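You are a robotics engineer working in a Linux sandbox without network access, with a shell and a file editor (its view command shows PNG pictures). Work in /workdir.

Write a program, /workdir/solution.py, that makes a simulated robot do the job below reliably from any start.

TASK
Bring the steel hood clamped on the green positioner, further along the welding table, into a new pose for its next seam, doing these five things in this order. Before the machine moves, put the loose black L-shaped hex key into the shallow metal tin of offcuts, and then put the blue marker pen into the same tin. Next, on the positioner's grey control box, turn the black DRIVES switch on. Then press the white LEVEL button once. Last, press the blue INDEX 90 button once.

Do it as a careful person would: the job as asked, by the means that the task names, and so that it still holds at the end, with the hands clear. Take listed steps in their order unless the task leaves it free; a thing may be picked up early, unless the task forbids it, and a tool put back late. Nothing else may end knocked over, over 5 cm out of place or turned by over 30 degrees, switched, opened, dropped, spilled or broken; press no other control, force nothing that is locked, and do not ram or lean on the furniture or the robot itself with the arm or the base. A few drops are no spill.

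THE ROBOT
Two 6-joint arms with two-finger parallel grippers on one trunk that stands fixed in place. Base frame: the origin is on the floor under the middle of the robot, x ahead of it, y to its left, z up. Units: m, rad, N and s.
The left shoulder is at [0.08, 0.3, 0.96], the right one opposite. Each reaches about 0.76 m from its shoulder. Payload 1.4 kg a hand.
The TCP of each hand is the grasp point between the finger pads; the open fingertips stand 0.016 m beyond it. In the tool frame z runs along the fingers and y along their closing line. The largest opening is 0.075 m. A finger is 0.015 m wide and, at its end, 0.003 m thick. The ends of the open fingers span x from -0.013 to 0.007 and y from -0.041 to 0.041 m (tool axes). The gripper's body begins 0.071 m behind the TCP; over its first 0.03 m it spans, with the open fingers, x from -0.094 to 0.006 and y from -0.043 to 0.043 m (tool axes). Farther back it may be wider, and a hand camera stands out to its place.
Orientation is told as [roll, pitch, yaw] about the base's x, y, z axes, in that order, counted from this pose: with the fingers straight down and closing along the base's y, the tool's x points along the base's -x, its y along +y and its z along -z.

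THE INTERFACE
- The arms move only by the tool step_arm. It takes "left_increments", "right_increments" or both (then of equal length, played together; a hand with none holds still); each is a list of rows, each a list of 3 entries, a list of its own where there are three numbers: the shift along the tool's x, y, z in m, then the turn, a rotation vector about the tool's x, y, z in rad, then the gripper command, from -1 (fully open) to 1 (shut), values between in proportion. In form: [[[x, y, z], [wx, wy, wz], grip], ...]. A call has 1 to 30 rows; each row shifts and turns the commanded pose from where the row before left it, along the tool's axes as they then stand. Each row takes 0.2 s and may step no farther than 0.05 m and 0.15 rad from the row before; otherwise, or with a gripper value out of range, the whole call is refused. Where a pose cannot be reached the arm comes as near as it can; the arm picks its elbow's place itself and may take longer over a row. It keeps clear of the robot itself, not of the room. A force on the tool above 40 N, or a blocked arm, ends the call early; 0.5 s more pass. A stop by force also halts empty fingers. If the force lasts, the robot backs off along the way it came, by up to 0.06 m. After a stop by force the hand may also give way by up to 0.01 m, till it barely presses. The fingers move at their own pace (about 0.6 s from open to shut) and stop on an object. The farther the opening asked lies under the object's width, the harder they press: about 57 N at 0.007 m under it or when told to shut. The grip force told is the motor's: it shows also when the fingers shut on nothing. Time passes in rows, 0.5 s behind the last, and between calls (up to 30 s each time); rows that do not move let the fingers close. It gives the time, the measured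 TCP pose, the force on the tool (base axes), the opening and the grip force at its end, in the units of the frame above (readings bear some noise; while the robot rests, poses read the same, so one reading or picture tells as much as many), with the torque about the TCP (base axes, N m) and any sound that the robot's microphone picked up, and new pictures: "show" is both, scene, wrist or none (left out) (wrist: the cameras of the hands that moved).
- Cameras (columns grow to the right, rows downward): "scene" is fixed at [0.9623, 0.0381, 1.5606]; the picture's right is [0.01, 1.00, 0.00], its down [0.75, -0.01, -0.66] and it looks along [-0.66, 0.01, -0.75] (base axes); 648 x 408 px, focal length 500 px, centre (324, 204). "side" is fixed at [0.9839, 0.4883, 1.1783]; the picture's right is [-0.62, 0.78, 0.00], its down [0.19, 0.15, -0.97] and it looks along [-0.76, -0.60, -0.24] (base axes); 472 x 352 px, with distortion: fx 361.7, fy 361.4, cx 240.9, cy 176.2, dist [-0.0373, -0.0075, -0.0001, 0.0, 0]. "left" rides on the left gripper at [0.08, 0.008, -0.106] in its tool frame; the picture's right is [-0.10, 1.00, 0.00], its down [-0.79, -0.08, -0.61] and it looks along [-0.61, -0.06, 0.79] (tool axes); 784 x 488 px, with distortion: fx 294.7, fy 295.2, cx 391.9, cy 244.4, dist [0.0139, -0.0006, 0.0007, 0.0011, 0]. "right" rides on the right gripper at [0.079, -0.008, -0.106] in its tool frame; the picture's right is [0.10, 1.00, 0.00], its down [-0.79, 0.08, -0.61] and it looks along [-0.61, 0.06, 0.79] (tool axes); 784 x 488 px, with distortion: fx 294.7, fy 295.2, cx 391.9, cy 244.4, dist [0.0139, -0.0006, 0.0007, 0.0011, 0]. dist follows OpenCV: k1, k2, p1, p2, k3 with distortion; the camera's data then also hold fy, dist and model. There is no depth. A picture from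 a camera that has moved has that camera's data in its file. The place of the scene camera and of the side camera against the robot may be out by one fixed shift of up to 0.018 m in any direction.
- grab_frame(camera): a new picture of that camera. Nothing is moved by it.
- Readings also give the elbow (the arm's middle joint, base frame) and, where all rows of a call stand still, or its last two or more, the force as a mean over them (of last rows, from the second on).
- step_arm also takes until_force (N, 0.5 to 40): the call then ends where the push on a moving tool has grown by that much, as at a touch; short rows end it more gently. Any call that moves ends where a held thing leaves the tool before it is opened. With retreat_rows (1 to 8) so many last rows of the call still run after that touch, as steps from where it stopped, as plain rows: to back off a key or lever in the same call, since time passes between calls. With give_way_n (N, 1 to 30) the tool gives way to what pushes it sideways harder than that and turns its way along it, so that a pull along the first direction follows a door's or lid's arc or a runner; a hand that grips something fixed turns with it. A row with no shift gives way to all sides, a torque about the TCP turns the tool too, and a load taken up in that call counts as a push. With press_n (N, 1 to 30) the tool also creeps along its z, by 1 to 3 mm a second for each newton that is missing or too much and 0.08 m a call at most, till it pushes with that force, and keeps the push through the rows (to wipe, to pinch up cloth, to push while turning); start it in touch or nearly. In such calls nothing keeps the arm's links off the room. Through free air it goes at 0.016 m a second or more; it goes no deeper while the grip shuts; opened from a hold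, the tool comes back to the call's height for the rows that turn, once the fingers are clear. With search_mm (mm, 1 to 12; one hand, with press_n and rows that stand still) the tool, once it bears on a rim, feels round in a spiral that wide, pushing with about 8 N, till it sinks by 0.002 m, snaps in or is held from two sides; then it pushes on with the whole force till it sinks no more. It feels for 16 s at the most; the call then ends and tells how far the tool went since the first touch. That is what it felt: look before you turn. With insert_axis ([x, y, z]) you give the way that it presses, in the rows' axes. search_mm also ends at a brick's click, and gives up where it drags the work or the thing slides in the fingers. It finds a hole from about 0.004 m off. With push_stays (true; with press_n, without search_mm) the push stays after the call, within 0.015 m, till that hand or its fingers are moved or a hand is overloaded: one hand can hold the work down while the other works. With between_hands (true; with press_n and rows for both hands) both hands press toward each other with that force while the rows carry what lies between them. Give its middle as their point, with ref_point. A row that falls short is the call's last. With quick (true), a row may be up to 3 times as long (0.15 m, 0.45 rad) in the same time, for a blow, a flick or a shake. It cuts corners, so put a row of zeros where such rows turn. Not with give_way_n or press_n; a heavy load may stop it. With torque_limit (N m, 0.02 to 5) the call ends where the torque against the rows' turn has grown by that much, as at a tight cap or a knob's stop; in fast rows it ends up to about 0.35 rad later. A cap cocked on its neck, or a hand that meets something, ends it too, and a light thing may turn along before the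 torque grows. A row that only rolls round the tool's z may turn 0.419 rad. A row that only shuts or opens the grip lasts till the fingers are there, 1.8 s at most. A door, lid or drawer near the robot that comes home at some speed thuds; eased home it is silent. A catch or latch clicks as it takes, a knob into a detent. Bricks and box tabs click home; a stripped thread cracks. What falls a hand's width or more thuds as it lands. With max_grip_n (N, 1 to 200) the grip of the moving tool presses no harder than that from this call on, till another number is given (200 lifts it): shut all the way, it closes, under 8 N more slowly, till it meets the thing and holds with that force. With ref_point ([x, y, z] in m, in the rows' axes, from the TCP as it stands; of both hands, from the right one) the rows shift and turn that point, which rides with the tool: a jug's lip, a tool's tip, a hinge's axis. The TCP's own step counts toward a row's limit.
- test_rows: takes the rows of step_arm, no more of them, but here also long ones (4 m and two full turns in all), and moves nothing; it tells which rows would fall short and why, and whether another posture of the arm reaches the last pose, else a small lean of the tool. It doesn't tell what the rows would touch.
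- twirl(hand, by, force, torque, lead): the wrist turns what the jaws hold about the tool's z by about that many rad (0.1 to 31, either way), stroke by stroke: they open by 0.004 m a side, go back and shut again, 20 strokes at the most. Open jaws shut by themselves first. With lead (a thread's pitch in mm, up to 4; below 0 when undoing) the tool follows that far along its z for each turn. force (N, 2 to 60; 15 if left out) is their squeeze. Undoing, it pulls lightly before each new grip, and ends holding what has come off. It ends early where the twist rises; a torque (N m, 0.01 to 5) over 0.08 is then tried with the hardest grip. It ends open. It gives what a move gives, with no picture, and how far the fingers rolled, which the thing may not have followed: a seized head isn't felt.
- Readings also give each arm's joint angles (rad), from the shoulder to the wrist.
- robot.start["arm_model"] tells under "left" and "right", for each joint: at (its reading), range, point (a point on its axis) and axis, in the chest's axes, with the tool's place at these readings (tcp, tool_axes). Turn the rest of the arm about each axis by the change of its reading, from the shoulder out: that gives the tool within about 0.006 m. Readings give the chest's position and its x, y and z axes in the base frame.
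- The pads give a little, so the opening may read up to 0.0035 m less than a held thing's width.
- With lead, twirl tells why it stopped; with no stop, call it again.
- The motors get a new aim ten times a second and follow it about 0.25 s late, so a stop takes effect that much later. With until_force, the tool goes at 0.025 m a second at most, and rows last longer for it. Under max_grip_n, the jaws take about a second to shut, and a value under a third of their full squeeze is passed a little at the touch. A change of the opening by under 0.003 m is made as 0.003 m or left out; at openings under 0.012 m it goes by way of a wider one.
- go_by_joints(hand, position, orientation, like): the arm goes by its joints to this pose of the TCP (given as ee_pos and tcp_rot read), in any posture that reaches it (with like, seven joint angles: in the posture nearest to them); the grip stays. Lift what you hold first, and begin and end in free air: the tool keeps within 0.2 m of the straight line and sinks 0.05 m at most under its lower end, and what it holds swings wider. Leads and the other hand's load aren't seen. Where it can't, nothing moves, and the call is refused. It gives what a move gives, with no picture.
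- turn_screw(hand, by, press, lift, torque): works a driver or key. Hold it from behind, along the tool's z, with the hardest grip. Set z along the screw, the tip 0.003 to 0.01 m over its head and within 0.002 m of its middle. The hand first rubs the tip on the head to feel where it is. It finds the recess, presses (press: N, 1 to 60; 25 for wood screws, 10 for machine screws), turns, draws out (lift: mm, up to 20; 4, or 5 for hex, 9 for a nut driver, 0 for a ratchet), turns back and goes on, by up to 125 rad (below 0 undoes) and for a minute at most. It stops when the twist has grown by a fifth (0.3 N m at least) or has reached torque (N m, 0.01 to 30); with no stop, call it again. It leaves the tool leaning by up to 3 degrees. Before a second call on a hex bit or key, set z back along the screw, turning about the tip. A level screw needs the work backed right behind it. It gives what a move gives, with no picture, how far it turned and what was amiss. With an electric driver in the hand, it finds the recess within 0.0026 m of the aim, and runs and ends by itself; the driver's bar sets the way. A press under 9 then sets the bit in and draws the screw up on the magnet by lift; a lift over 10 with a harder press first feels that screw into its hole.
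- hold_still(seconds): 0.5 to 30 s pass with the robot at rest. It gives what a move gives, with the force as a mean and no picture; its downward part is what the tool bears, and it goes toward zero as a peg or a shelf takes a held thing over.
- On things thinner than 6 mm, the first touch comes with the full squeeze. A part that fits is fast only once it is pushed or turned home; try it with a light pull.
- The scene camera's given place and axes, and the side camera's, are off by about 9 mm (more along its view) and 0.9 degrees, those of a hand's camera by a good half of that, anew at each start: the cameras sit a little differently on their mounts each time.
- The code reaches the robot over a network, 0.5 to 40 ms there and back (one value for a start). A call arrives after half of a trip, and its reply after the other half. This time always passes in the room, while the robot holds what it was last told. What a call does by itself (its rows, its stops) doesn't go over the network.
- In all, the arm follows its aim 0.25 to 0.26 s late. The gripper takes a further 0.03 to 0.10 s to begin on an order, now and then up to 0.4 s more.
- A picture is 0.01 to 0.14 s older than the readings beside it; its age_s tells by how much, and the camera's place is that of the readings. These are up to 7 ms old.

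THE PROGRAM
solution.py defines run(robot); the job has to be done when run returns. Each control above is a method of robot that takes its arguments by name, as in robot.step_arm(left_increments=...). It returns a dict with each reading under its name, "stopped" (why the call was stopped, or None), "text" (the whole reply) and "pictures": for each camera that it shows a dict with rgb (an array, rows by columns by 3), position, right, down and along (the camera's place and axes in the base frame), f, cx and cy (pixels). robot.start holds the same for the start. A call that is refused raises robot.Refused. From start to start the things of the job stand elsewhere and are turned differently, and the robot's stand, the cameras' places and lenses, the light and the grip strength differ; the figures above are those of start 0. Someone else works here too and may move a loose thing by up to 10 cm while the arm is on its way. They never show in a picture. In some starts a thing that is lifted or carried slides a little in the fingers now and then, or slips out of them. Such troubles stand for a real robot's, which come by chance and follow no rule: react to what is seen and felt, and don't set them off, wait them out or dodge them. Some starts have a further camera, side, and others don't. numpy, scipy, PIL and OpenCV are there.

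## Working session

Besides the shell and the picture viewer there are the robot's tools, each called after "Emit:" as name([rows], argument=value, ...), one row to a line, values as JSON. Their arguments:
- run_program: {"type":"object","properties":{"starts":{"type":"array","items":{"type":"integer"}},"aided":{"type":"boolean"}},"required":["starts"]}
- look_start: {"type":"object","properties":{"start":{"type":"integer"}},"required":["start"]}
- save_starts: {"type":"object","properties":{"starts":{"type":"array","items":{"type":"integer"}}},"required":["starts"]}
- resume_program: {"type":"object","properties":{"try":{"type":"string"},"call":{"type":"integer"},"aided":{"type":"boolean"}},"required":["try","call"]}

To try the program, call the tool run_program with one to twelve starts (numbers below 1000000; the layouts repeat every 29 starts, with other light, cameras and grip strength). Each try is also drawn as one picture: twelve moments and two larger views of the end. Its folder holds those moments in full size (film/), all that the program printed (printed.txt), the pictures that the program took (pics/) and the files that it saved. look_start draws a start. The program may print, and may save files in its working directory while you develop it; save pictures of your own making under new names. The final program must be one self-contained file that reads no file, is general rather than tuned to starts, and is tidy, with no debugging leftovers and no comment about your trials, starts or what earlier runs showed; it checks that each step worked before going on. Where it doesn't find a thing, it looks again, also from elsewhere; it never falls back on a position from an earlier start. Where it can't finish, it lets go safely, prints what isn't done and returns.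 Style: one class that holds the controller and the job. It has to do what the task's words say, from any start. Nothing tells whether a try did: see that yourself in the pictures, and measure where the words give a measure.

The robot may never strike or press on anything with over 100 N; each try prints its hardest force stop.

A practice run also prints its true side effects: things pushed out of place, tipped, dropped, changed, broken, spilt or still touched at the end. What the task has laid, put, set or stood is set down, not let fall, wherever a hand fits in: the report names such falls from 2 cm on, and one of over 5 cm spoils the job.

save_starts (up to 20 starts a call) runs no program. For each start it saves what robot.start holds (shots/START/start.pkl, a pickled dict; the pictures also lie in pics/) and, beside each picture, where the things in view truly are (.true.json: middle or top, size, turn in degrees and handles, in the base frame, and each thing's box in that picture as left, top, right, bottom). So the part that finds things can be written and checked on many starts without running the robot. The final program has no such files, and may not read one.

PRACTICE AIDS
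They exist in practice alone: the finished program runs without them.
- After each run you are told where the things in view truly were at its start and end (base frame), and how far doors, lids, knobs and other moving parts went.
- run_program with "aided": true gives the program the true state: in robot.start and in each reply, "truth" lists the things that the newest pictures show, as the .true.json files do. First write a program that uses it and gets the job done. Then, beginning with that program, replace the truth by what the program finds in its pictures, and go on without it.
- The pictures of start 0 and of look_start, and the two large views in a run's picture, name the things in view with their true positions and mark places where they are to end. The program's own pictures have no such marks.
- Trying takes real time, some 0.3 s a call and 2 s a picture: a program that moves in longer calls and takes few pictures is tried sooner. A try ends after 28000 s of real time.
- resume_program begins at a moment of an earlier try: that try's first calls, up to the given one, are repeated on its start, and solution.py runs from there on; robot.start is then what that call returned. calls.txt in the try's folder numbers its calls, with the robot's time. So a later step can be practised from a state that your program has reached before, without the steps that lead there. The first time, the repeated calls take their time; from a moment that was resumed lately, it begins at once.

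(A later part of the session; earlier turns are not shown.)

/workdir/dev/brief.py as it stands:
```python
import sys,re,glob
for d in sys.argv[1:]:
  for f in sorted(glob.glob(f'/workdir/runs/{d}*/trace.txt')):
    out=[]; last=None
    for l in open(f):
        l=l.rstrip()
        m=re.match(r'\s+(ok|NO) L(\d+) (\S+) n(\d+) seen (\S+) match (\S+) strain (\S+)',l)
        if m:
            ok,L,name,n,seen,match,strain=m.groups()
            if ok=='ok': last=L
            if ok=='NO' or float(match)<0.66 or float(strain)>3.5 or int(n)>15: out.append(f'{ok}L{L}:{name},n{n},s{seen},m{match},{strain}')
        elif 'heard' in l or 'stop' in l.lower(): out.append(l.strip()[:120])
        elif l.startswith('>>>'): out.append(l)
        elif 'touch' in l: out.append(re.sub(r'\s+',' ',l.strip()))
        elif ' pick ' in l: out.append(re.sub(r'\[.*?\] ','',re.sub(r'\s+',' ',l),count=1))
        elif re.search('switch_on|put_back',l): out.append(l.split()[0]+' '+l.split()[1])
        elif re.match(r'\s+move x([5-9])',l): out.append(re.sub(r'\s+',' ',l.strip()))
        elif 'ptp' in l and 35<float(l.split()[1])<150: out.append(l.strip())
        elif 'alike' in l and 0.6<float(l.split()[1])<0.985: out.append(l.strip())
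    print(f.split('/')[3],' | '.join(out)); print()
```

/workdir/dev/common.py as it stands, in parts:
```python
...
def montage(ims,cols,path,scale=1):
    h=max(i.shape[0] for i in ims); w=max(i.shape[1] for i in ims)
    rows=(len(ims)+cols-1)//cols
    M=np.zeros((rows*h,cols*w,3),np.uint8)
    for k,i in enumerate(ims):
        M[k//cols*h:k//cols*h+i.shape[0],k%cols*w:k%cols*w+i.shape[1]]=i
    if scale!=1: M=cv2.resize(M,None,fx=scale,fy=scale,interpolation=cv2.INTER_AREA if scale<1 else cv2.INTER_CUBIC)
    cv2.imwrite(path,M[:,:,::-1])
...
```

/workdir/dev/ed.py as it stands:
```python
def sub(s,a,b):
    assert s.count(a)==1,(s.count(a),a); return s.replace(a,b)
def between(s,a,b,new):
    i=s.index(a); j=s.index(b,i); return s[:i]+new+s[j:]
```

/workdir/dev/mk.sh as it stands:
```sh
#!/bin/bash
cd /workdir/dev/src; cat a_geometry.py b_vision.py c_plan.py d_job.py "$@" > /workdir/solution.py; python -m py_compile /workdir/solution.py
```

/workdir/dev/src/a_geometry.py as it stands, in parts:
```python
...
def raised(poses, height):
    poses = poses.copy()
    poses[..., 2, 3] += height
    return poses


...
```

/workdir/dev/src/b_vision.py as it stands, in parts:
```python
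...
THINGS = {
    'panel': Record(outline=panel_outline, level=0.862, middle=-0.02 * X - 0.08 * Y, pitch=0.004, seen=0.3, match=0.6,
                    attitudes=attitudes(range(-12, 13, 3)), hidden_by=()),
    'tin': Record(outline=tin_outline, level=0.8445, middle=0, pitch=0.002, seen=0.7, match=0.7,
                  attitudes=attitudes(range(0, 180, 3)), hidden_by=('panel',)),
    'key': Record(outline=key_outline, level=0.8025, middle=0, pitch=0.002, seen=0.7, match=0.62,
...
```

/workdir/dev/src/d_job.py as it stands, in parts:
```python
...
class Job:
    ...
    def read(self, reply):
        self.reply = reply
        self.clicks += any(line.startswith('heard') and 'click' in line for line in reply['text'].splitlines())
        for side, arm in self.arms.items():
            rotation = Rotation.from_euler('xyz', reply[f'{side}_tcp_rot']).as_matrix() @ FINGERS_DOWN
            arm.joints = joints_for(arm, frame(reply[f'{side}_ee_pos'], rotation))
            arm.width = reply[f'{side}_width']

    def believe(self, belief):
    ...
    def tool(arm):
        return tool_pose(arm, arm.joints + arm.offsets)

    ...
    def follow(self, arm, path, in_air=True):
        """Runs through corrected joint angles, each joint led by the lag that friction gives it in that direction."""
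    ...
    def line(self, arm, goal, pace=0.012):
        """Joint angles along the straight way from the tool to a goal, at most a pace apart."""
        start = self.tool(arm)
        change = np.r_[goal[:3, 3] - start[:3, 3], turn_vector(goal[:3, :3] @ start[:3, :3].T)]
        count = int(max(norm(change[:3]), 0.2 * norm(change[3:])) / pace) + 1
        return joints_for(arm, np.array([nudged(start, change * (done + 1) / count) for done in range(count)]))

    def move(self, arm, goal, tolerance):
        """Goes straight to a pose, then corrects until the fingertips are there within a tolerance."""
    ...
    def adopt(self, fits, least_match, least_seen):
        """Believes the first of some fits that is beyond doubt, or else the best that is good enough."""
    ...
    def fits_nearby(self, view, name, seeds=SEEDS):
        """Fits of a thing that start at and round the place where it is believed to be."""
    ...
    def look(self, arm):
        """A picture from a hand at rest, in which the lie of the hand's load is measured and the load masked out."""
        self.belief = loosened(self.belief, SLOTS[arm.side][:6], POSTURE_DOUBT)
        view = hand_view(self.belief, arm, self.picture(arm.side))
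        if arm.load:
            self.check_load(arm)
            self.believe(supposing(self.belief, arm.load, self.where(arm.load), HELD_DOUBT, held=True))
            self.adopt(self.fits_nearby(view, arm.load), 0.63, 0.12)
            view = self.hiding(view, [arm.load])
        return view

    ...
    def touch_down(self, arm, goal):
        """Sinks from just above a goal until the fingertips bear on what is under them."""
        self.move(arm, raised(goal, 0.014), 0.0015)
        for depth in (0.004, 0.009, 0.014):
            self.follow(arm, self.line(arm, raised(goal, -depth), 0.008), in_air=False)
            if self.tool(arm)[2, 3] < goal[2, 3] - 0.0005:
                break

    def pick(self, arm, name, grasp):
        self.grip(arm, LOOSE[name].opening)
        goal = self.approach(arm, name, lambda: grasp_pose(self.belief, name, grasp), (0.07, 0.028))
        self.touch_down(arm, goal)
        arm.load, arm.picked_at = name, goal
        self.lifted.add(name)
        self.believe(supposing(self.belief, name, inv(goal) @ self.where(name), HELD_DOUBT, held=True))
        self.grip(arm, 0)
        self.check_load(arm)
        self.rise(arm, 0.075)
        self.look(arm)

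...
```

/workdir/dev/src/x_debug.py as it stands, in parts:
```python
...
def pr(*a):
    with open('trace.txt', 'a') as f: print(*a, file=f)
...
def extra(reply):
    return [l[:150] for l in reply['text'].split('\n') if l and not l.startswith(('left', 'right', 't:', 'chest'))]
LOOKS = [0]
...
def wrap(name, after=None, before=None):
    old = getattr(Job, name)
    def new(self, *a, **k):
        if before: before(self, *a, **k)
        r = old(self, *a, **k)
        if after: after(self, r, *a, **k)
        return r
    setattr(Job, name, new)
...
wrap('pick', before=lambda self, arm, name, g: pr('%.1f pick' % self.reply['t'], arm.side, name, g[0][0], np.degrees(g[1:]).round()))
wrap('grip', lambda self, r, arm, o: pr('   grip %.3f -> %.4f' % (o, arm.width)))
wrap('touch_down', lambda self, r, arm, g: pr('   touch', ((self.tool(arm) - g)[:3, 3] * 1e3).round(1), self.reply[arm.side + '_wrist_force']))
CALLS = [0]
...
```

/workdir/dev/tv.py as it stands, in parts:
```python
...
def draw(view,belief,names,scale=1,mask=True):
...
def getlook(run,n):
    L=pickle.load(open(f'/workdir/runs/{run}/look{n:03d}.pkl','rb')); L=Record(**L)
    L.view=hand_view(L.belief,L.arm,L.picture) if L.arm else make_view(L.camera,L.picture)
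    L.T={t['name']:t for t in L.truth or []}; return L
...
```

```bash
cd /workdir; cat dev/tv.py; cat dev/t13.py; grep -n "held" runs/019_start12/trace.txt runs/019_start10/trace.txt | cut -c1-220
```

```text
import sys,time
exec(open('/workdir/dev/src/a_geometry.py').read()+open('/workdir/dev/src/b_vision.py').read()+open('/workdir/dev/src/c_plan.py').read()+open('/workdir/dev/src/d_job.py').read())
from common import load,truth,montage,getlog
np.set_printoptions(precision=4,suppress=True,linewidth=170)
def read(arm,o):
    T=frame(o[arm.side+'_ee_pos'],Rotation.from_euler('xyz',o[arm.side+'_tcp_rot']).as_matrix()@FINGERS_DOWN)
    arm.joints=joints_for(arm,T); arm.width=o[arm.side+'_width']; return T
def draw(view,belief,names,scale=1,mask=True):
    im=np.clip(view.rgb,0,255).astype(np.uint8).copy()
    if mask: im[view.clear<0.5]=im[view.clear<0.5]*[1,.75,.75]
    im=cv2.resize(im,None,fx=scale,fy=scale,interpolation=cv2.INTER_CUBIC)
    for name in names:
        rel=inv(camera_pose(view,belief.mean,name in belief.held))@thing_pose(belief,name); E=THINGS[name].outline(inv(rel)[:3,3]); t=trace_edges(view,rel,E,3,name!='fingers')
        for u,s,g in zip(pixels(view,carried(rel,E[:,:3])),t.seen,t.good>.5):
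            cv2.circle(im,tuple(((u+.5)*scale).astype(int).tolist()),1 if scale>1 else 0,(0,255,0) if g else (255,0,0) if s else (0,0,255),-1)
    return im
TN={'panel':'drives switch','tin':'offcut tin','key':'hex key','marker':'marker pen'}
import pickle,glob
def looks(run):
    return [pickle.load(open(f,'rb')) for f in sorted(glob.glob(f'/workdir/runs/{run}/look*.pkl'))]
def wire(im,view,belief,name,lines,scale,col=(255,255,0)):
    rel=inv(camera_pose(view,belief.mean,name in belief.held))@thing_pose(belief,name)
    for L in lines:
        u=(pixels(view,carried(rel,np.array(L)))+.5)*scale
        cv2.polylines(im,[(u*16).astype(np.int32)],False,col,1,cv2.LINE_AA,4)
    return im
def knobwire(theta=0):
    R=turn(np.radians(45-theta)*Z); c=np.array([[1,1],[1,-1],[-1,-1],[-1,1],[1,1]])*[.016,.0045]
    lo=np.c_[c,np.full(5,.006)]@R.T; hi=np.c_[c,np.full(5,.026)]@R.T
    return [lo,hi]+[[a,b] for a,b in zip(lo,hi)]+[circle(0*Z,.0165,40),circle(.006*Z,.0165,40)]
def getlook(run,n):
    L=pickle.load(open(f'/workdir/runs/{run}/look{n:03d}.pkl','rb')); L=Record(**L)
    L.view=hand_view(L.belief,L.arm,L.picture) if L.arm else make_view(L.camera,L.picture)
    L.T={t['name']:t for t in L.truth or []}; return L
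def crop(L,point,size,scale,im=None):
    u=pixels(L.view,carried(inv(camera_pose(L.view,L.belief.mean)),np.array([point],float)))[0]
    if im is None: im=cv2.resize(L.picture['rgb'],None,fx=scale,fy=scale,interpolation=cv2.INTER_CUBIC)
    return cv2.getRectSubPix(im,(int(size[0]*scale),int(size[1]*scale)),tuple(((u+.5)*scale).tolist()))
from tv import *
ims=[]
for run,n,name in [('015_start3',9,'key'),('015_start1',17,'key'),('015_start1',18,'key'),('015_start1',21,'key')]:
    L=getlook(run,n); B=getlook(run,n+1).belief
    if name not in B.poses: im=cv2.resize(L.picture['rgb'],None,fx=2,fy=2)
    else: im=draw(L.view,B,[name],2,mask=False)
    ims.append(im[:600,450:1110])
montage(ims,2,'z.png',.9)
runs/019_start12/trace.txt:1:   ok L1 fingers(held) n1 seen 1.00 match 0.97 strain 1.3 [-0.  0. -0.] [ 0. -0. -0.] None 0.0s
runs/019_start12/trace.txt:2:   ok L2 fingers(held) n1 seen 1.00 match 0.92 strain 1.5 [-0. -0. -0.] [0. 0. 0.] None 0.0s
runs/019_start12/trace.txt:21:   ok L12 key(held) n15 seen 0.64 match 0.73 strain 1.0 [  3.  -15.4  20.6] [-178.   36.    2.] ([0.294, -0.018, 0.876], -132.0) 0.1s
runs/019_start12/trace.txt:23:   NO L13 key(held) n15 seen 0.61 match 0.57 strain 0.5 [  3.  -15.4  20.6] [-178.   36.    2.] ([0.314, 0.14, 0.895], -171.0) 0.2s
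runs/019_start12/trace.txt:26:   NO L14 key(held) n15 seen 0.67 match 0.37 strain 0.3 [  3.  -15.4  20.6] [-178.   36.    2.] ([0.314, 0.14, 0.865], -171.0) 0.2s
runs/019_start12/trace.txt:49:   ok L20 marker(held) n15 seen 0.65 match 0.74 strain 0.4 [2.5 0.1 6.2] [-177.  -10. -180.] ([0.436, 0.244, 0.88], -83.0) 0.1s
runs/019_start12/trace.txt:51:   NO L21 marker(held) n15 seen 0.63 match 0.58 strain 0.2 [2.5 0.1 6.2] [-177.  -10. -180.] ([0.316, 0.139, 0.901], -54.0) 0.2s
runs/019_start12/trace.txt:54:   ok L22 marker(held) n15 seen 0.65 match 0.73 strain 0.1 [2.7 0.1 6.4] [-176.  -10. -180.] ([0.317, 0.134, 0.871], -53.0) 0.2s
runs/019_start10/trace.txt:1:   ok L1 fingers(held) n1 seen 1.00 match 0.99 strain 2.1 [ 0. -0. -0.] [ 0. -0. -0.] None 0.0s
runs/019_start10/trace.txt:2:   ok L2 fingers(held) n1 seen 1.00 match 0.94 strain 1.4 [-0.  0.  0.] [-0. -0.  0.] None 0.0s
runs/019_start10/trace.txt:36:   ok L15 key(held) n1 seen 0.18 match 1.00 strain 0.4 [-18.   14.9  14.9] [ 178.   -8. -180.] ([0.371, -0.246, 0.876], -57.0) 0.0s
runs/019_start10/trace.txt:38:   ok L16 key(held) n15 seen 0.18 match 0.76 strain 0.1 [-17.7  15.1  14.6] [178.  -8. 180.] ([0.399, -0.009, 0.894], -13.0) 0.1s
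runs/019_start10/trace.txt:41:   ok L17 key(held) n1 seen 0.18 match 0.96 strain 0.1 [-17.4  14.7  14.6] [ 178.   -9. -180.] ([0.398, -0.008, 0.864], -13.0) 0.0s
runs/019_start10/trace.txt:62:   ok L23 marker(held) n15 seen 0.64 match 0.71 strain 0.3 [4.4 0.2 6.4] [179. -15. 180.] ([0.316, 0.229, 0.881], 65.0) 0.1s
runs/019_start10/trace.txt:64:   NO L24 marker(held) n15 seen 0.63 match 0.62 strain 0.1 [4.4 0.2 6.4] [179. -15. 180.] ([0.395, -0.01, 0.899], -14.0) 0.2s
runs/019_start10/trace.txt:67:   NO L25 marker(held) n15 seen 0.65 match 0.62 strain 0.1 [4.4 0.2 6.4] [179. -15. 180.] ([0.394, -0.01, 0.869], -14.0) 0.1s
```

```bash
cd /workdir/dev; cat > t17.py <<'E'
from tv import *
ims=[]
for run,n,name in [('019_start12',12,'key'),('019_start12',14,'key'),('019_start10',15,'key'),('019_start10',24,'marker')]:
    L=getlook(run,n); B=getlook(run,n+1).belief
    im=draw(L.view,B,[name],2,mask=False)
    ims.append(im[100:900,400:1200])
montage(ims,2,'z.png',.8)
E
python t17.py
```

```text
(no output)
```

View /workdir/dev/z.png

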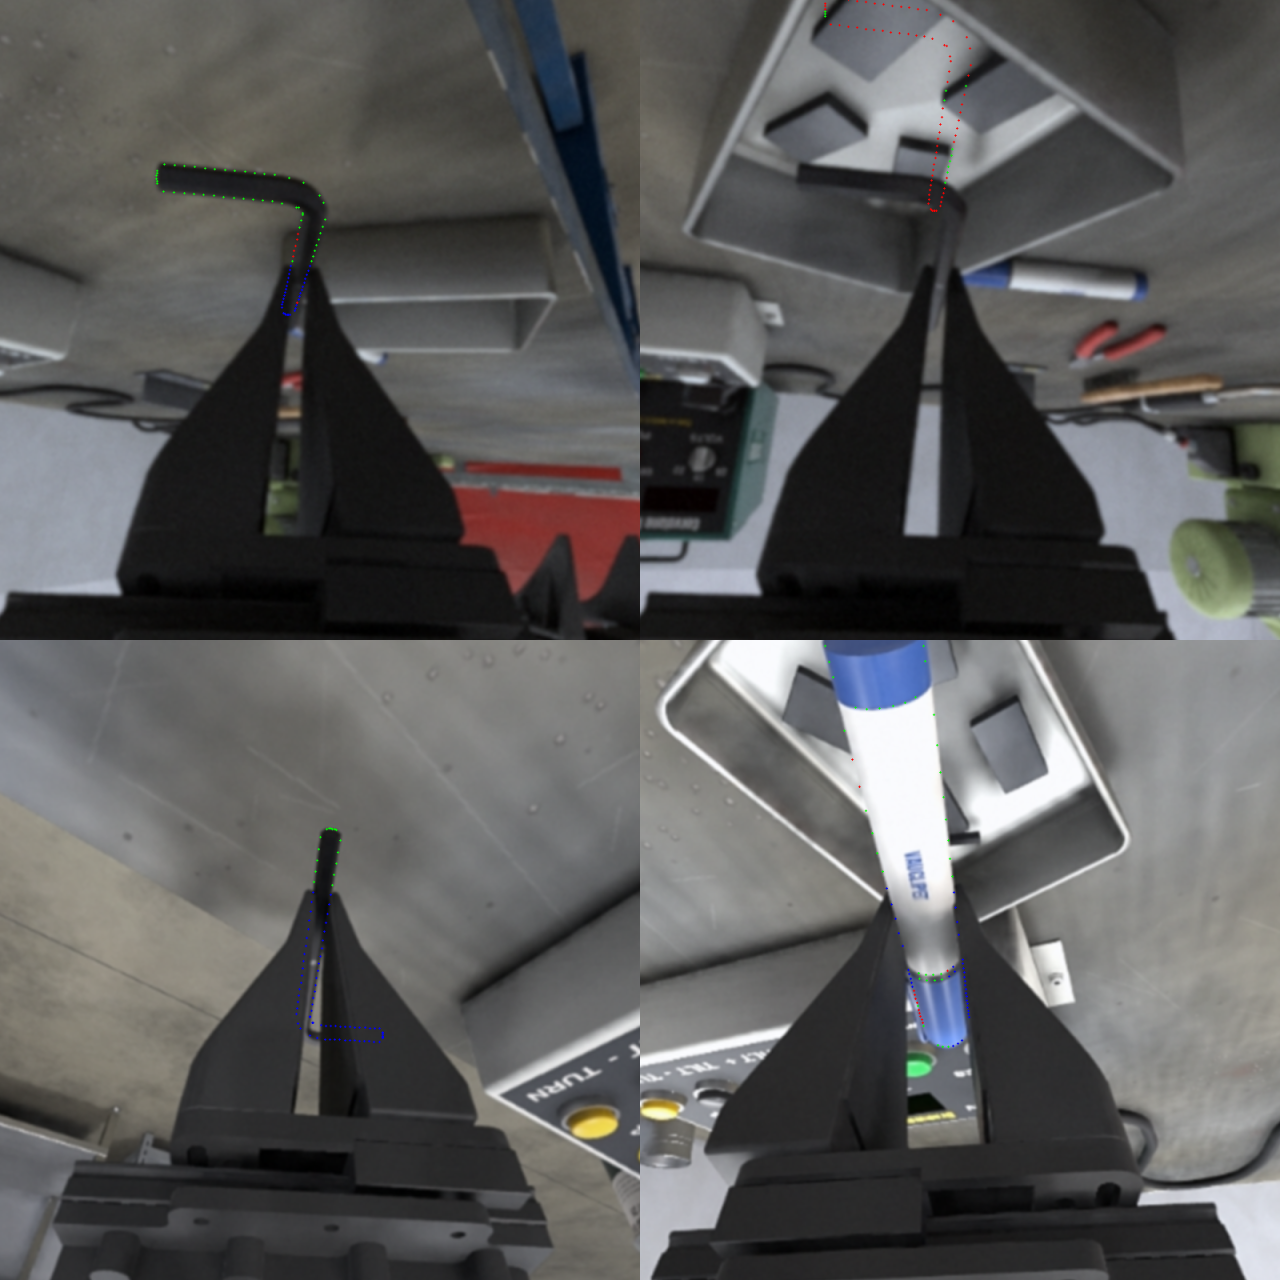

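```bash
cd /workdir/dev; python - <<'E'
from ed import *
p='src/d_job.py'; s=open(p).read()
s=sub(s,"self.adopt(self.fits_nearby(view, arm.load), 0.63, 0.12)","self.adopt(self.fits_nearby(view, arm.load), THINGS[arm.load].match, 0.12)")
s=sub(s,"""            arm.width = reply[f'{side}_width']
""","""            arm.width, arm.upthrust = reply[f'{side}_width'], reply[f'{side}_wrist_force'][2]
""")
s=between(s,"        self.move(arm, raised(goal, 0.014), 0.0015)","    def pick(","""        self.move(arm, raised(goal, 0.014), 0.0015)
        friction = max(arm.upthrust, 3)
        for depth in (0.003, 0.006, 0.009, 0.012):
            self.follow(arm, self.line(arm, raised(goal, -depth), 0.008), in_air=False)
            if self.tool(arm)[2, 3] < goal[2, 3] - 0.0005 or arm.upthrust > friction + 8:
                break

""")
open(p,'w').write(s)
p='src/x_debug.py'; s=open(p).read()
s=sub(s,"('left', 'right', 't:', 'chest')","('left', 'right', 't:', 'chest', 'stops so far')")
s=sub(s,"wrap('touch_down', lambda self, r, arm, g: pr('   touch', ((self.tool(arm) - g)[:3, 3] * 1e3).round(1), self.reply[arm.side + '_wrist_force']))",
"""FZ = []
wrap('follow', lambda self, r, arm, *a, **k: FZ.append((round(self.tool(arm)[2, 3], 4), arm.upthrust)))
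wrap('touch_down', lambda self, r, arm, g: pr('   touch', ((self.tool(arm) - g)[:2, 3] * 1e3).round(1), ' '.join('%.1f/%.0fN' % ((z - g[2, 3]) * 1e3, f) for z, f in FZ)), lambda *a: FZ.clear())""")
s=sub(s,"pr('   grip %.3f -> %.4f' % (o, arm.width))","pr('   grip %.3f -> %.4f' % (o, arm.width), arm.upthrust)")
open(p,'w').write(s)
E
./mk.sh x_debug.py
```

```text
(no output)
```

Emit:
run_program(starts=[16,18,19,20,21,22], aided=true)

```text
start 16: the program ran to its end; ended at 213 s after 140 calls; force stops 0; side effects: none; picture: runs/020_start16/film.png
truly, at the start (base frame, m): hex key middle [0.327, -0.246, 0.802], turned 142.0 degrees; offcut tin middle [0.346, -0.052, 0.822], turned 118.0 degrees; marker pen middle [0.387, 0.23, 0.809], turned 45.0 degrees; drives switch middle [0.726, -0.086, 0.875], turned to 0.0 degrees (shut 0.0, open 90.0); LEVEL button middle [0.646, -0.077, 0.871], slid to -0.0 (shut 0.0, open 0.004); INDEX 90 button middle [0.646, -0.17, 0.871], slid to -0.0 (shut 0.0, open 0.004); steel offcut middle [0.343, -0.087, 0.807], turned 109.0 degrees; steel offcut middle [0.379, -0.064, 0.807], turned 111.0 degrees; TURN button middle [0.646, -0.307, 0.871], slid to -0.0 (shut 0.0, open 0.004); TILT - button middle [0.646, -0.262, 0.871], slid to -0.0 (shut 0.0, open 0.004); pliers middle [0.652, 0.283, 0.808], turned 12.0 degrees; TILT + button middle [0.646, -0.216, 0.871], slid to -0.0 (shut 0.0, open 0.004); steel offcut middle [0.313, -0.04, 0.807], turned 142.0 degrees; steel offcut middle [0.349, -0.017, 0.807], turned 99.0 degrees; WELD POS button middle [0.646, -0.123, 0.871], slid to -0.0 (shut 0.0, open 0.004); red emergency stop button middle [0.737, -0.292, 0.893], slid to 0.0 (shut 0.0, open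 0.008)
truly, at the end (base frame, m): hex key middle [0.348, -0.052, 0.812], turned 149.0 degrees; offcut tin middle [0.346, -0.052, 0.822], turned 118.0 degrees; marker pen middle [0.349, -0.057, 0.821], turned -30.0 degrees; drives switch middle [0.726, -0.086, 0.875], turned to 89.7 degrees (shut 0.0, open 90.0); LEVEL button middle [0.646, -0.077, 0.871], slid to -0.0 (shut 0.0, open 0.004); INDEX 90 button middle [0.646, -0.17, 0.871], slid to -0.0 (shut 0.0, open 0.004); steel offcut middle [0.343, -0.087, 0.807], turned 109.0 degrees; TURN button middle [0.646, -0.307, 0.871], slid to -0.0 (shut 0.0, open 0.004); TILT - button middle [0.646, -0.262, 0.871], slid to -0.0 (shut 0.0, open 0.004); pliers middle [0.652, 0.283, 0.808], turned 12.0 degrees; steel offcut middle [0.379, -0.064, 0.807], turned 111.0 degrees; steel offcut middle [0.313, -0.04, 0.807], turned 142.0 degrees
truly, parts that move: drives switch turns from 0 (shut) to 90 (open) degrees: 0 at the start, 0 to 90 on the way, 89.7 at the end; LEVEL button slides from 0 (shut) to 4 (open) mm: -0 at the start, -0 to 4 on the way, -0 at the end; INDEX 90 button slides from 0 (shut) to 4 (open) mm: -0 at the start, -0 to 4 on the way, -0 at the end; TURN button slides from 0 (shut) to 4 (open) mm: -0 at the start, -0 to -0 on the way, -0 at the end; TILT - button slides from 0 (shut) to 4 (open) mm: -0 at the start, -0 to -0 on the way, -0 at the end; TILT + button slides from 0 (shut) to 4 (open) mm: -0 at the start, -0 to -0 on the way, -0 at the end; WELD POS button slides from 0 (shut) to 4 (open) mm: -0 at the start, -0 to -0 on the way, -0 at the end; red emergency stop button slides from 0 (shut) to 8 (open) mm: 0 at the start, 0 to 0 on the way, 0 at the end
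All five steps are done.

start 18: the program ran to its end; ended at 291 s after 166 calls; force stops 0; side effects: none; picture: runs/020_start18/film.png
truly, at the start (base frame, m): hex key middle [0.439, 0.049, 0.802], turned -75.0 degrees; offcut tin middle [0.292, 0.114, 0.822], turned 116.0 degrees; marker pen middle [0.494, 0.138, 0.809], turned 13.0 degrees; drives switch middle [0.676, 0.014, 0.875], turned to 0.0 degrees (shut 0.0, open 90.0); LEVEL button middle [0.596, 0.023, 0.871], slid to -0.0 (shut 0.0, open 0.004); INDEX 90 button middle [0.596, -0.07, 0.871], slid to -0.0 (shut 0.0, open 0.004); steel offcut middle [0.296, 0.148, 0.807], turned 97.0 degrees; TURN button middle [0.596, -0.207, 0.871], slid to -0.0 (shut 0.0, open 0.004); pliers middle [0.602, 0.383, 0.808], turned 12.0 degrees; steel offcut middle [0.324, 0.101, 0.807], turned 109.0 degrees; steel offcut middle [0.26, 0.127, 0.807], turned 140.0 degrees; TILT - button middle [0.596, -0.163, 0.871], slid to -0.0 (shut 0.0, open 0.004); steel offcut middle [0.288, 0.08, 0.807], turned 107.0 degrees; TILT + button middle [0.596, -0.116, 0.871], slid to -0.0 (shut 0.0, open 0.004); red emergency stop button middle [0.687, -0.192, 0.893], slid to 0.0 (shut 0.0, open 0.008); WELD POS button middle [0.596, -0.023, 0.871], slid to -0.0 (shut 0.0, open 0.004)
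truly, at the end (base frame, m): hex key middle [0.292, 0.114, 0.812], turned -78.0 degrees; offcut tin middle [0.292, 0.114, 0.822], turned 116.0 degrees; marker pen middle [0.295, 0.11, 0.822], turned -33.0 degrees; drives switch middle [0.676, 0.014, 0.875], turned to 89.9 degrees (shut 0.0, open 90.0); LEVEL button middle [0.596, 0.023, 0.871], slid to -0.0 (shut 0.0, open 0.004); INDEX 90 button middle [0.596, -0.07, 0.871], slid to -0.0 (shut 0.0, open 0.004); steel offcut middle [0.296, 0.148, 0.807], turned 97.0 degrees; pliers middle [0.602, 0.383, 0.808], turned 12.0 degrees; steel offcut middle [0.288, 0.08, 0.807], turned 107.0 degrees; TURN button middle [0.596, -0.207, 0.871], slid to -0.0 (shut 0.0, open 0.004); TILT - button middle [0.596, -0.163, 0.871], slid to -0.0 (shut 0.0, open 0.004)
truly, parts that move: drives switch turns from 0 (shut) to 90 (open) degrees: 0 at the start, 0 to 89.9 on the way, 89.9 at the end; LEVEL button slides from 0 (shut) to 4 (open) mm: -0 at the start, -0 to 4 on the way, -0 at the end; INDEX 90 button slides from 0 (shut) to 4 (open) mm: -0 at the start, -0 to 4 on the way, -0 at the end; TURN button slides from 0 (shut) to 4 (open) mm: -0 at the start, -0 to -0 on the way, -0 at the end; TILT - button slides from 0 (shut) to 4 (open) mm: -0 at the start, -0 to -0 on the way, -0 at the end; TILT + button slides from 0 (shut) to 4 (open) mm: -0 at the start, -0 to -0 on the way, -0 at the end; red emergency stop button slides from 0 (shut) to 8 (open) mm: 0 at the start, 0 to 0 on the way, 0 at the end; WELD POS button slides from 0 (shut) to 4 (open) mm: -0 at the start, -0 to -0 on the way, -0 at the end
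All five steps are done.

start 19: the program ran to its end; ended at 264 s after 161 calls; force stops 0; side effects: none; picture: runs/020_start19/film.png
truly, at the start (base frame, m): hex key middle [0.361, -0.094, 0.802], turned 50.0 degrees; offcut tin middle [0.292, 0.145, 0.822], turned -29.0 degrees; marker pen middle [0.284, 0.302, 0.809], turned 177.0 degrees; drives switch middle [0.676, 0.064, 0.875], turned to 0.0 degrees (shut 0.0, open 90.0); LEVEL button middle [0.596, 0.073, 0.871], slid to -0.0 (shut 0.0, open 0.004); INDEX 90 button middle [0.596, -0.02, 0.871], slid to -0.0 (shut 0.0, open 0.004); steel offcut middle [0.326, 0.153, 0.807], turned -5.0 degrees; steel offcut middle [0.275, 0.175, 0.807], turned -38.0 degrees; steel offcut middle [0.309, 0.115, 0.807], turned -48.0 degrees; steel offcut middle [0.258, 0.137, 0.807], turned -36.0 degrees; pliers middle [0.602, 0.433, 0.808], turned 12.0 degrees; TURN button middle [0.596, -0.157, 0.871], slid to -0.0 (shut 0.0, open 0.004); TILT - button middle [0.596, -0.113, 0.871], slid to -0.0 (shut 0.0, open 0.004); TILT + button middle [0.596, -0.066, 0.871], slid to -0.0 (shut 0.0, open 0.004); red emergency stop button middle [0.687, -0.142, 0.893], slid to 0.0 (shut 0.0, open 0.008); WELD POS button middle [0.596, 0.027, 0.871], slid to -0.0 (shut 0.0, open 0.004)
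truly, at the end (base frame, m): hex key middle [0.289, 0.144, 0.81], turned 151.0 degrees; offcut tin middle [0.292, 0.145, 0.822], turned -29.0 degrees; marker pen middle [0.3, 0.146, 0.823], turned -176.0 degrees; drives switch middle [0.676, 0.064, 0.875], turned to 89.5 degrees (shut 0.0, open 90.0); LEVEL button middle [0.596, 0.073, 0.871], slid to -0.0 (shut 0.0, open 0.004); INDEX 90 button middle [0.596, -0.02, 0.871], slid to -0.0 (shut 0.0, open 0.004); steel offcut middle [0.276, 0.175, 0.807], turned -38.0 degrees; steel offcut middle [0.326, 0.153, 0.807], turned -5.0 degrees; steel offcut middle [0.259, 0.137, 0.807], turned -36.0 degrees; pliers middle [0.602, 0.433, 0.808], turned 12.0 degrees; steel offcut middle [0.309, 0.115, 0.807], turned -48.0 degrees; TURN button middle [0.596, -0.157, 0.871], slid to -0.0 (shut 0.0, open 0.004)
truly, parts that move: drives switch turns from 0 (shut) to 90 (open) degrees: 0 at the start, 0 to 90 on the way, 89.5 at the end; LEVEL button slides from 0 (shut) to 4 (open) mm: -0 at the start, -0 to 4 on the way, -0 at the end; INDEX 90 button slides from 0 (shut) to 4 (open) mm: -0 at the start, -0 to 4 on the way, -0 at the end; TURN button slides from 0 (shut) to 4 (open) mm: -0 at the start, -0 to -0 on the way, -0 at the end; TILT - button slides from 0 (shut) to 4 (open) mm: -0 at the start, -0 to -0 on the way, -0 at the end; TILT + button slides from 0 (shut) to 4 (open) mm: -0 at the start, -0 to -0 on the way, -0 at the end; red emergency stop button slides from 0 (shut) to 8 (open) mm: 0 at the start, 0 to 0 on the way, 0 at the end; WELD POS button slides from 0 (shut) to 4 (open) mm: -0 at the start, -0 to -0 on the way, -0 at the end
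All five steps are done.

start 20: the program ran to its end; ended at 230 s after 158 calls; force stops 0; side effects: none; picture: runs/020_start20/film.png
truly, at the start (base frame, m): hex key middle [0.554, -0.169, 0.802], turned -154.0 degrees; offcut tin middle [0.452, -0.002, 0.822], turned 177.0 degrees; marker pen middle [0.458, 0.211, 0.809], turned -37.0 degrees; drives switch middle [0.726, -0.086, 0.875], turned to 0.0 degrees (shut 0.0, open 90.0); LEVEL button middle [0.646, -0.077, 0.871], slid to -0.0 (shut 0.0, open 0.004); INDEX 90 button middle [0.646, -0.17, 0.871], slid to -0.0 (shut 0.0, open 0.004); TURN button middle [0.646, -0.307, 0.871], slid to -0.0 (shut 0.0, open 0.004); TILT - button middle [0.646, -0.262, 0.871], slid to -0.0 (shut 0.0, open 0.004); pliers middle [0.652, 0.283, 0.808], turned 12.0 degrees; TILT + button middle [0.646, -0.216, 0.871], slid to -0.0 (shut 0.0, open 0.004); steel offcut middle [0.425, -0.024, 0.807], turned -159.0 degrees; steel offcut middle [0.424, 0.018, 0.807], turned 158.0 degrees; steel offcut middle [0.48, -0.022, 0.807], turned 168.0 degrees; steel offcut middle [0.479, 0.02, 0.807], turned 170.0 degrees; WELD POS button middle [0.646, -0.123, 0.871], slid to -0.0 (shut 0.0, open 0.004); red emergency stop button middle [0.737, -0.292, 0.893], slid to 0.0 (shut 0.0, open 0.008)
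truly, at the end (base frame, m): hex key middle [0.452, 0.0, 0.812], turned -151.0 degrees; offcut tin middle [0.452, -0.002, 0.822], turned 177.0 degrees; marker pen middle [0.452, -0.006, 0.822], turned -34.0 degrees; drives switch middle [0.726, -0.086, 0.875], turned to 89.6 degrees (shut 0.0, open 90.0); LEVEL button middle [0.646, -0.077, 0.871], slid to -0.0 (shut 0.0, open 0.004); INDEX 90 button middle [0.646, -0.17, 0.871], slid to -0.0 (shut 0.0, open 0.004); TURN button middle [0.646, -0.307, 0.871], slid to -0.0 (shut 0.0, open 0.004); TILT - button middle [0.646, -0.262, 0.871], slid to -0.0 (shut 0.0, open 0.004); pliers middle [0.652, 0.283, 0.808], turned 12.0 degrees
truly, parts that move: drives switch turns from 0 (shut) to 90 (open) degrees: 0 at the start, 0 to 90 on the way, 89.6 at the end; LEVEL button slides from 0 (shut) to 4 (open) mm: -0 at the start, -0 to 4 on the way, -0 at the end; INDEX 90 button slides from 0 (shut) to 4 (open) mm: -0 at the start, -0 to 4 on the way, -0 at the end; TURN button slides from 0 (shut) to 4 (open) mm: -0 at the start, -0 to -0 on the way, -0 at the end; TILT - button slides from 0 (shut) to 4 (open) mm: -0 at the start, -0 to -0 on the way, -0 at the end; TILT + button slides from 0 (shut) to 4 (open) mm: -0 at the start, -0 to -0 on the way, -0 at the end; WELD POS button slides from 0 (shut) to 4 (open) mm: -0 at the start, -0 to -0 on the way, -0 at the end; red emergency stop button slides from 0 (shut) to 8 (open) mm: 0 at the start, 0 to 0 on the way, 0 at the end
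All five steps are done.

start 21: the program ran to its end; ended at 242 s after 157 calls; force stops 0; side effects: none; picture: runs/020_start21/film.png
truly, at the start (base frame, m): hex key middle [0.418, -0.244, 0.802], turned 36.0 degrees; offcut tin middle [0.372, 0.049, 0.822], turned 73.0 degrees; marker pen middle [0.342, 0.241, 0.809], turned 58.0 degrees; drives switch middle [0.676, -0.036, 0.875], turned to 0.0 degrees (shut 0.0, open 90.0); LEVEL button middle [0.596, -0.027, 0.871], slid to -0.0 (shut 0.0, open 0.004); INDEX 90 button middle [0.596, -0.12, 0.871], slid to -0.0 (shut 0.0, open 0.004); TURN button middle [0.596, -0.257, 0.871], slid to -0.0 (shut 0.0, open 0.004); pliers middle [0.602, 0.333, 0.808], turned 12.0 degrees; TILT - button middle [0.596, -0.213, 0.871], slid to -0.0 (shut 0.0, open 0.004); steel offcut middle [0.357, 0.08, 0.807], turned 96.0 degrees; TILT + button middle [0.596, -0.166, 0.871], slid to -0.0 (shut 0.0, open 0.004); steel offcut middle [0.398, 0.071, 0.807], turned 53.0 degrees; steel offcut middle [0.346, 0.027, 0.807], turned 63.0 degrees; steel offcut middle [0.387, 0.018, 0.807], turned 66.0 degrees; red emergency stop button middle [0.687, -0.242, 0.893], slid to 0.0 (shut 0.0, open 0.008); WELD POS button middle [0.596, -0.073, 0.871], slid to -0.0 (shut 0.0, open 0.004)
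truly, at the end (base frame, m): hex key middle [0.374, 0.051, 0.809], turned 46.0 degrees; offcut tin middle [0.372, 0.049, 0.822], turned 73.0 degrees; marker pen middle [0.374, 0.051, 0.823], turned 42.0 degrees; drives switch middle [0.676, -0.036, 0.875], turned to 90.0 degrees (shut 0.0, open 90.0); LEVEL button middle [0.596, -0.027, 0.871], slid to -0.0 (shut 0.0, open 0.004); INDEX 90 button middle [0.596, -0.12, 0.871], slid to -0.0 (shut 0.0, open 0.004); pliers middle [0.602, 0.333, 0.808], turned 12.0 degrees; TURN button middle [0.596, -0.257, 0.871], slid to -0.0 (shut 0.0, open 0.004); TILT - button middle [0.596, -0.213, 0.871], slid to -0.0 (shut 0.0, open 0.004); steel offcut middle [0.357, 0.08, 0.807], turned 96.0 degrees; steel offcut middle [0.398, 0.071, 0.807], turned 53.0 degrees; TILT + button middle [0.596, -0.166, 0.871], slid to -0.0 (shut 0.0, open 0.004); copper gas nozzle middle [0.618, 0.657, 0.817], turned -135.0 degrees
truly, parts that move: drives switch turns from 0 (shut) to 90 (open) degrees: 0 at the start, 0 to 90 on the way, 90 at the end; LEVEL button slides from 0 (shut) to 4 (open) mm: -0 at the start, -0 to 4 on the way, -0 at the end; INDEX 90 button slides from 0 (shut) to 4 (open) mm: -0 at the start, -0 to 4 on the way, -0 at the end; TURN button slides from 0 (shut) to 4 (open) mm: -0 at the start, -0 to -0 on the way, -0 at the end; TILT - button slides from 0 (shut) to 4 (open) mm: -0 at the start, -0 to -0 on the way, -0 at the end; TILT + button slides from 0 (shut) to 4 (open) mm: -0 at the start, -0 to -0 on the way, -0 at the end; red emergency stop button slides from 0 (shut) to 8 (open) mm: 0 at the start, 0 to 0 on the way, 0 at the end; WELD POS button slides from 0 (shut) to 4 (open) mm: -0 at the start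, -0 to -0 on the way, -0 at the end
All five steps are done.

start 22: the program ran to its end; ended at 229 s after 153 calls; force stops 0; side effects: none; picture: runs/020_start22/film.png
truly, at the start (base frame, m): hex key middle [0.341, -0.139, 0.802], turned 91.0 degrees; offcut tin middle [0.486, -0.058, 0.822], turned -128.0 degrees; marker pen middle [0.439, 0.081, 0.809], turned 22.0 degrees; drives switch middle [0.726, -0.086, 0.875], turned to 0.0 degrees (shut 0.0, open 90.0); LEVEL button middle [0.646, -0.077, 0.871], slid to -0.0 (shut 0.0, open 0.004); INDEX 90 button middle [0.646, -0.17, 0.871], slid to -0.0 (shut 0.0, open 0.004); steel offcut middle [0.489, -0.093, 0.807], turned -104.0 degrees; TURN button middle [0.646, -0.307, 0.871], slid to -0.0 (shut 0.0, open 0.004); steel offcut middle [0.453, -0.07, 0.807], turned -148.0 degrees; TILT - button middle [0.646, -0.262, 0.871], slid to -0.0 (shut 0.0, open 0.004); pliers middle [0.652, 0.283, 0.808], turned 12.0 degrees; TILT + button middle [0.646, -0.216, 0.871], slid to -0.0 (shut 0.0, open 0.004); steel offcut middle [0.519, -0.046, 0.807], turned -138.0 degrees; steel offcut middle [0.483, -0.023, 0.807], turned -135.0 degrees; WELD POS button middle [0.646, -0.123, 0.871], slid to -0.0 (shut 0.0, open 0.004); red emergency stop button middle [0.737, -0.292, 0.893], slid to 0.0 (shut 0.0, open 0.008)
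truly, at the end (base frame, m): hex key middle [0.49, -0.054, 0.812], turned 37.0 degrees; offcut tin middle [0.486, -0.058, 0.822], turned -128.0 degrees; marker pen middle [0.488, -0.056, 0.822], turned 21.0 degrees; drives switch middle [0.726, -0.086, 0.875], turned to 90.0 degrees (shut 0.0, open 90.0); LEVEL button middle [0.646, -0.077, 0.871], slid to -0.0 (shut 0.0, open 0.004); INDEX 90 button middle [0.646, -0.17, 0.871], slid to -0.0 (shut 0.0, open 0.004); TURN button middle [0.646, -0.307, 0.871], slid to -0.0 (shut 0.0, open 0.004); TILT - button middle [0.646, -0.262, 0.871], slid to -0.0 (shut 0.0, open 0.004); steel offcut middle [0.489, -0.093, 0.807], turned -104.0 degrees; TILT + button middle [0.646, -0.216, 0.871], slid to -0.0 (shut 0.0, open 0.004); pliers middle [0.652, 0.283, 0.808], turned 12.0 degrees; steel offcut middle [0.453, -0.07, 0.807], turned -148.0 degrees
truly, parts that move: drives switch turns from 0 (shut) to 90 (open) degrees: 0 at the start, 0 to 90 on the way, 90 at the end; LEVEL button slides from 0 (shut) to 4 (open) mm: -0 at the start, -0 to 4 on the way, -0 at the end; INDEX 90 button slides from 0 (shut) to 4 (open) mm: -0 at the start, -0 to 4 on the way, -0 at the end; TURN button slides from 0 (shut) to 4 (open) mm: -0 at the start, -0 to -0 on the way, -0 at the end; TILT - button slides from 0 (shut) to 4 (open) mm: -0 at the start, -0 to -0 on the way, -0 at the end; TILT + button slides from 0 (shut) to 4 (open) mm: -0 at the start, -0 to -0 on the way, -0 at the end; WELD POS button slides from 0 (shut) to 4 (open) mm: -0 at the start, -0 to -0 on the way, -0 at the end; red emergency stop button slides from 0 (shut) to 8 (open) mm: 0 at the start, 0 to 0 on the way, 0 at the end
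All five steps are done.
```

```bash
cd /workdir; python dev/brief.py 020; grep -h -A1 touch runs/020*/trace.txt | grep grip | tr -s ' ' | tr '\n' ';'
```

```text
020_start16 58.3 pick right key [180. 30. 0.] | touch [-1.4 -0.9] 13.0/2N 0.5/9N 0.3/12N | NOL13:key(held),n15,s0.57,m0.61,0.6 | 100.6 pick left marker [ 0. 10. 0.] | touch [0.1 0.1] 13.8/2N -1.8/1N | okL23:marker,n15,s1.00,m0.61,0.5 | 139.7 switch_on | t 161.5 ['heard: click'] | 163.8 switch_on | t 185.4 ['heard: click'] | t 201.5 ['heard: click'] | >>> All five steps are done.

020_start18 okL10:key,n15,s1.00,m0.56,0.4 | 77.5 pick right key [180. 20. 0.] | touch [0.1 2.1] 16.1/1N 0.5/4N 0.4/3N 0.2/4N -0.1/6N | 138.8 pick left marker [ 0. 10. 0.] | touch [-0. -0.8] 12.3/2N 11.2/0N 12.4/-2N 1.6/2N -1.7/3N | okL22:marker(held),n15,s0.62,m0.64,0.2 | 171.4 switch_on | t 202.2 ['heard: click'] | 204.5 switch_on | t 242.9 ['heard: click'] | t 278.0 ['heard: click'] | >>> All five steps are done.

020_start19 okL4:panel,n25,s0.76,m0.79,0.7 | 65.7 pick right key [0. 0. 0.] | touch [1.4 0.5] 15.2/1N 13.0/2N 14.6/-2N 1.8/4N 1.6/5N 1.3/8N 1.5/9N | 123.0 pick left marker [180. 10. 0.] | touch [0.3 0.2] 14.3/4N -0.2/8N -0.3/11N -0.4/13N | 150.8 switch_on | okL24:panel,n3,s0.63,m0.84,3.7 | t 179.2 ['heard: click'] | 181.4 switch_on | t 216.6 ['heard: click'] | t 251.3 ['heard: click'] | >>> All five steps are done.

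020_start20 okL9:key,n5,s1.00,m0.64,1.0 | 61.3 pick right key [180. 30. 0.] | okL10:key,n15,s1.00,m0.53,2.6 | okL11:key,n15,s1.00,m0.56,0.7 | touch [ 1.2 -0.1] 14.9/1N 1.4/5N 1.2/5N 0.9/9N 0.9/9N | okL12:key(held),n15,s0.61,m0.65,0.4 | 106.2 pick left marker [ 0. 15. 0.] | touch [ 0.1 -0. ] 14.3/2N -1.6/4N | okL20:marker(held),n15,s0.64,m0.61,0.3 | okL21:marker(held),n15,s0.63,m0.58,0.3 | okL22:marker(held),n15,s0.63,m0.65,0.2 | okL23:marker,n15,s1.00,m0.58,0.3 | 145.6 switch_on | move x7 [0.1 0.8 0.7] elbow 0.59 | t 177.1 ['heard: click'] | 179.4 switch_on | t 200.4 ['heard: click'] | t 217.7 ['heard: click'] | >>> All five steps are done.

020_start21 NOL4:panel,n25,s0.59,m0.39,1.3 | NOL6:panel,n25,s0.58,m0.40,1.2 | NOL7:panel,n25,s0.46,m0.41,2.8 | NOL8:panel,n25,s0.63,m0.26,2.3 | NOL12:tin,n15,s0.99,m0.46,2.6 | NOL12:tin,n1,s0.99,m0.46,2.7 | 81.2 pick right key [0. 5. 0.] | touch [-0.1 -0.3] 13.8/2N 0.1/4N -0.3/6N -0.4/8N -0.8/11N | 126.7 pick left marker [ 0. 10. 0.] | touch [ 1.4 -0.4] 13.8/2N -2.0/5N | 165.1 switch_on | okL31:panel,n1,s0.52,m0.85,3.6 | t 190.6 ['heard: click'] | 192.8 switch_on | t 212.8 ['heard: click'] | t 229.1 ['heard: click'] | >>> All five steps are done.

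020_start22 59.6 pick right key [ 0. 10. 0.] | touch [ 0.4 -0.6] 14.2/2N 0.9/7N 0.9/8N 0.6/10N 0.3/12N | 119.5 pick right marker [ 0. 25. 0.] | touch [0.9 1.3] 17.3/1N 12.6/0N -0.2/2N -1.1/4N | 147.1 switch_on | t 176.4 ['heard: click'] | 178.7 switch_on | t 201.3 ['heard: click'] | t 217.7 ['heard: click'] | >>> All five steps are done.

 grip 0.000 -> 0.0047 10.6; grip 0.000 -> 0.0156 2.6; grip 0.000 -> 0.0047 5.6; grip 0.000 -> 0.0157 1.4; grip 0.000 -> 0.0046 9.2; grip 0.000 -> 0.0157 12.5; grip 0.000 -> 0.0047 5.8; grip 0.000 -> 0.0155 2.3; grip 0.000 -> 0.0046 9.0; grip 0.000 -> 0.0157 4.7; grip 0.000 -> 0.0043 11.8; grip 0.000 -> 0.0155 3.7;
```

```bash
cd /workdir/dev; head -20 ../runs/020_start21/trace.txt | cut -c1-200; cat > t17.py <<'E'
from tv import *
ims=[]
for run,n,name in [('020_start21',4,'panel'),('020_start21',6,'panel'),('020_start21',7,'panel'),('020_start21',9,'panel'),('020_start21',12,'tin'),('020_start19',4,'panel')]:
    L=getlook(run,n); B=getlook(run,n+1).belief
    im=draw(L.view,B,[name] if name in B.poses else [],1,mask=True)
    ims.append(im)
montage(ims,2,'z.png',1)
E
python t17.py
```

```text
   ok L1 fingers(held) n1 seen 1.00 match 0.96 strain 1.5 [-0. -0.  0.] [-0.  0. -0.] None 0.0s
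   ok L2 fingers(held) n1 seen 1.00 match 0.96 strain 1.4 [ 0. -0. -0.] [-0. -0.  0.] None 0.0s
2.3 find ['panel']
   NO L4 panel n25 seen 0.59 match 0.39 strain 1.3 [0. 0. 0.] [0. 0. 0.] ([0.676, -0.036, 0.875], None) 1.0s
   NO L6 panel n25 seen 0.58 match 0.40 strain 1.2 [0. 0. 0.] [0. 0. 0.] ([0.676, -0.036, 0.875], None) 1.0s
   NO L7 panel n25 seen 0.46 match 0.41 strain 2.8 [0. 0. 0.] [0. 0. 0.] ([0.676, -0.036, 0.875], None) 0.9s
   NO L8 panel n25 seen 0.63 match 0.26 strain 2.3 [0. 0. 0.] [0. 0. 0.] ([0.676, -0.036, 0.875], None) 1.1s
   ok L9 panel n12 seen 0.31 match 1.00 strain 1.5 [678.4 -30.5 862. ] [-0. -0.  2.] ([0.676, -0.036, 0.875], None) 0.6s
38.3 find ['tin', 'left']
   ok L11 tin n5 seen 1.00 match 0.75 strain 0.9 [369.4  53.5 844.4] [-0.  0. 74.] ([0.372, 0.049, 0.822], 73.0) 0.4s
   ok L11 panel n1 seen 0.51 match 0.92 strain 1.1 [676.5 -30.7 862. ] [-0. -0.  1.] ([0.676, -0.036, 0.875], None) 0.0s
52.7 find ['tin', 'right']
   NO L12 tin n15 seen 0.99 match 0.46 strain 2.6 [368.3  52.2 844.5] [-0.  0. 73.] ([0.372, 0.049, 0.822], 73.0) 0.3s
   ok L12 tin n2 seen 0.95 match 0.96 strain 1.7 [359.3  58.2 844.5] [-0. -0. 76.] ([0.372, 0.049, 0.822], 73.0) 0.3s
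   NO L12 tin n1 seen 0.99 match 0.46 strain 2.7 [368.3  52.2 844.5] [-0.  0. 73.] ([0.372, 0.049, 0.822], 73.0) 0.0s
   ok L12 panel n6 seen 0.37 match 0.78 strain 1.5 [674.1 -33.7 862. ] [ 0. -0.  1.] ([0.676, -0.036, 0.875], None) 0.2s
66.6 put_away ['key']
66.6 find ['key']
   ok L14 key n1 seen 1.00 match 0.91 strain 0.4 [ 404.9 -250.5  802.5] [-0. -0. 37.] ([0.418, -0.244, 0.802], 36.0) 0.5s
   ok L14 panel n3 seen 0.50 match 0.90 strain 3.2 [664.1 -44.2 862. ] [-0.  0. -1.] ([0.676, -0.036, 0.875], None) 0.1s
```

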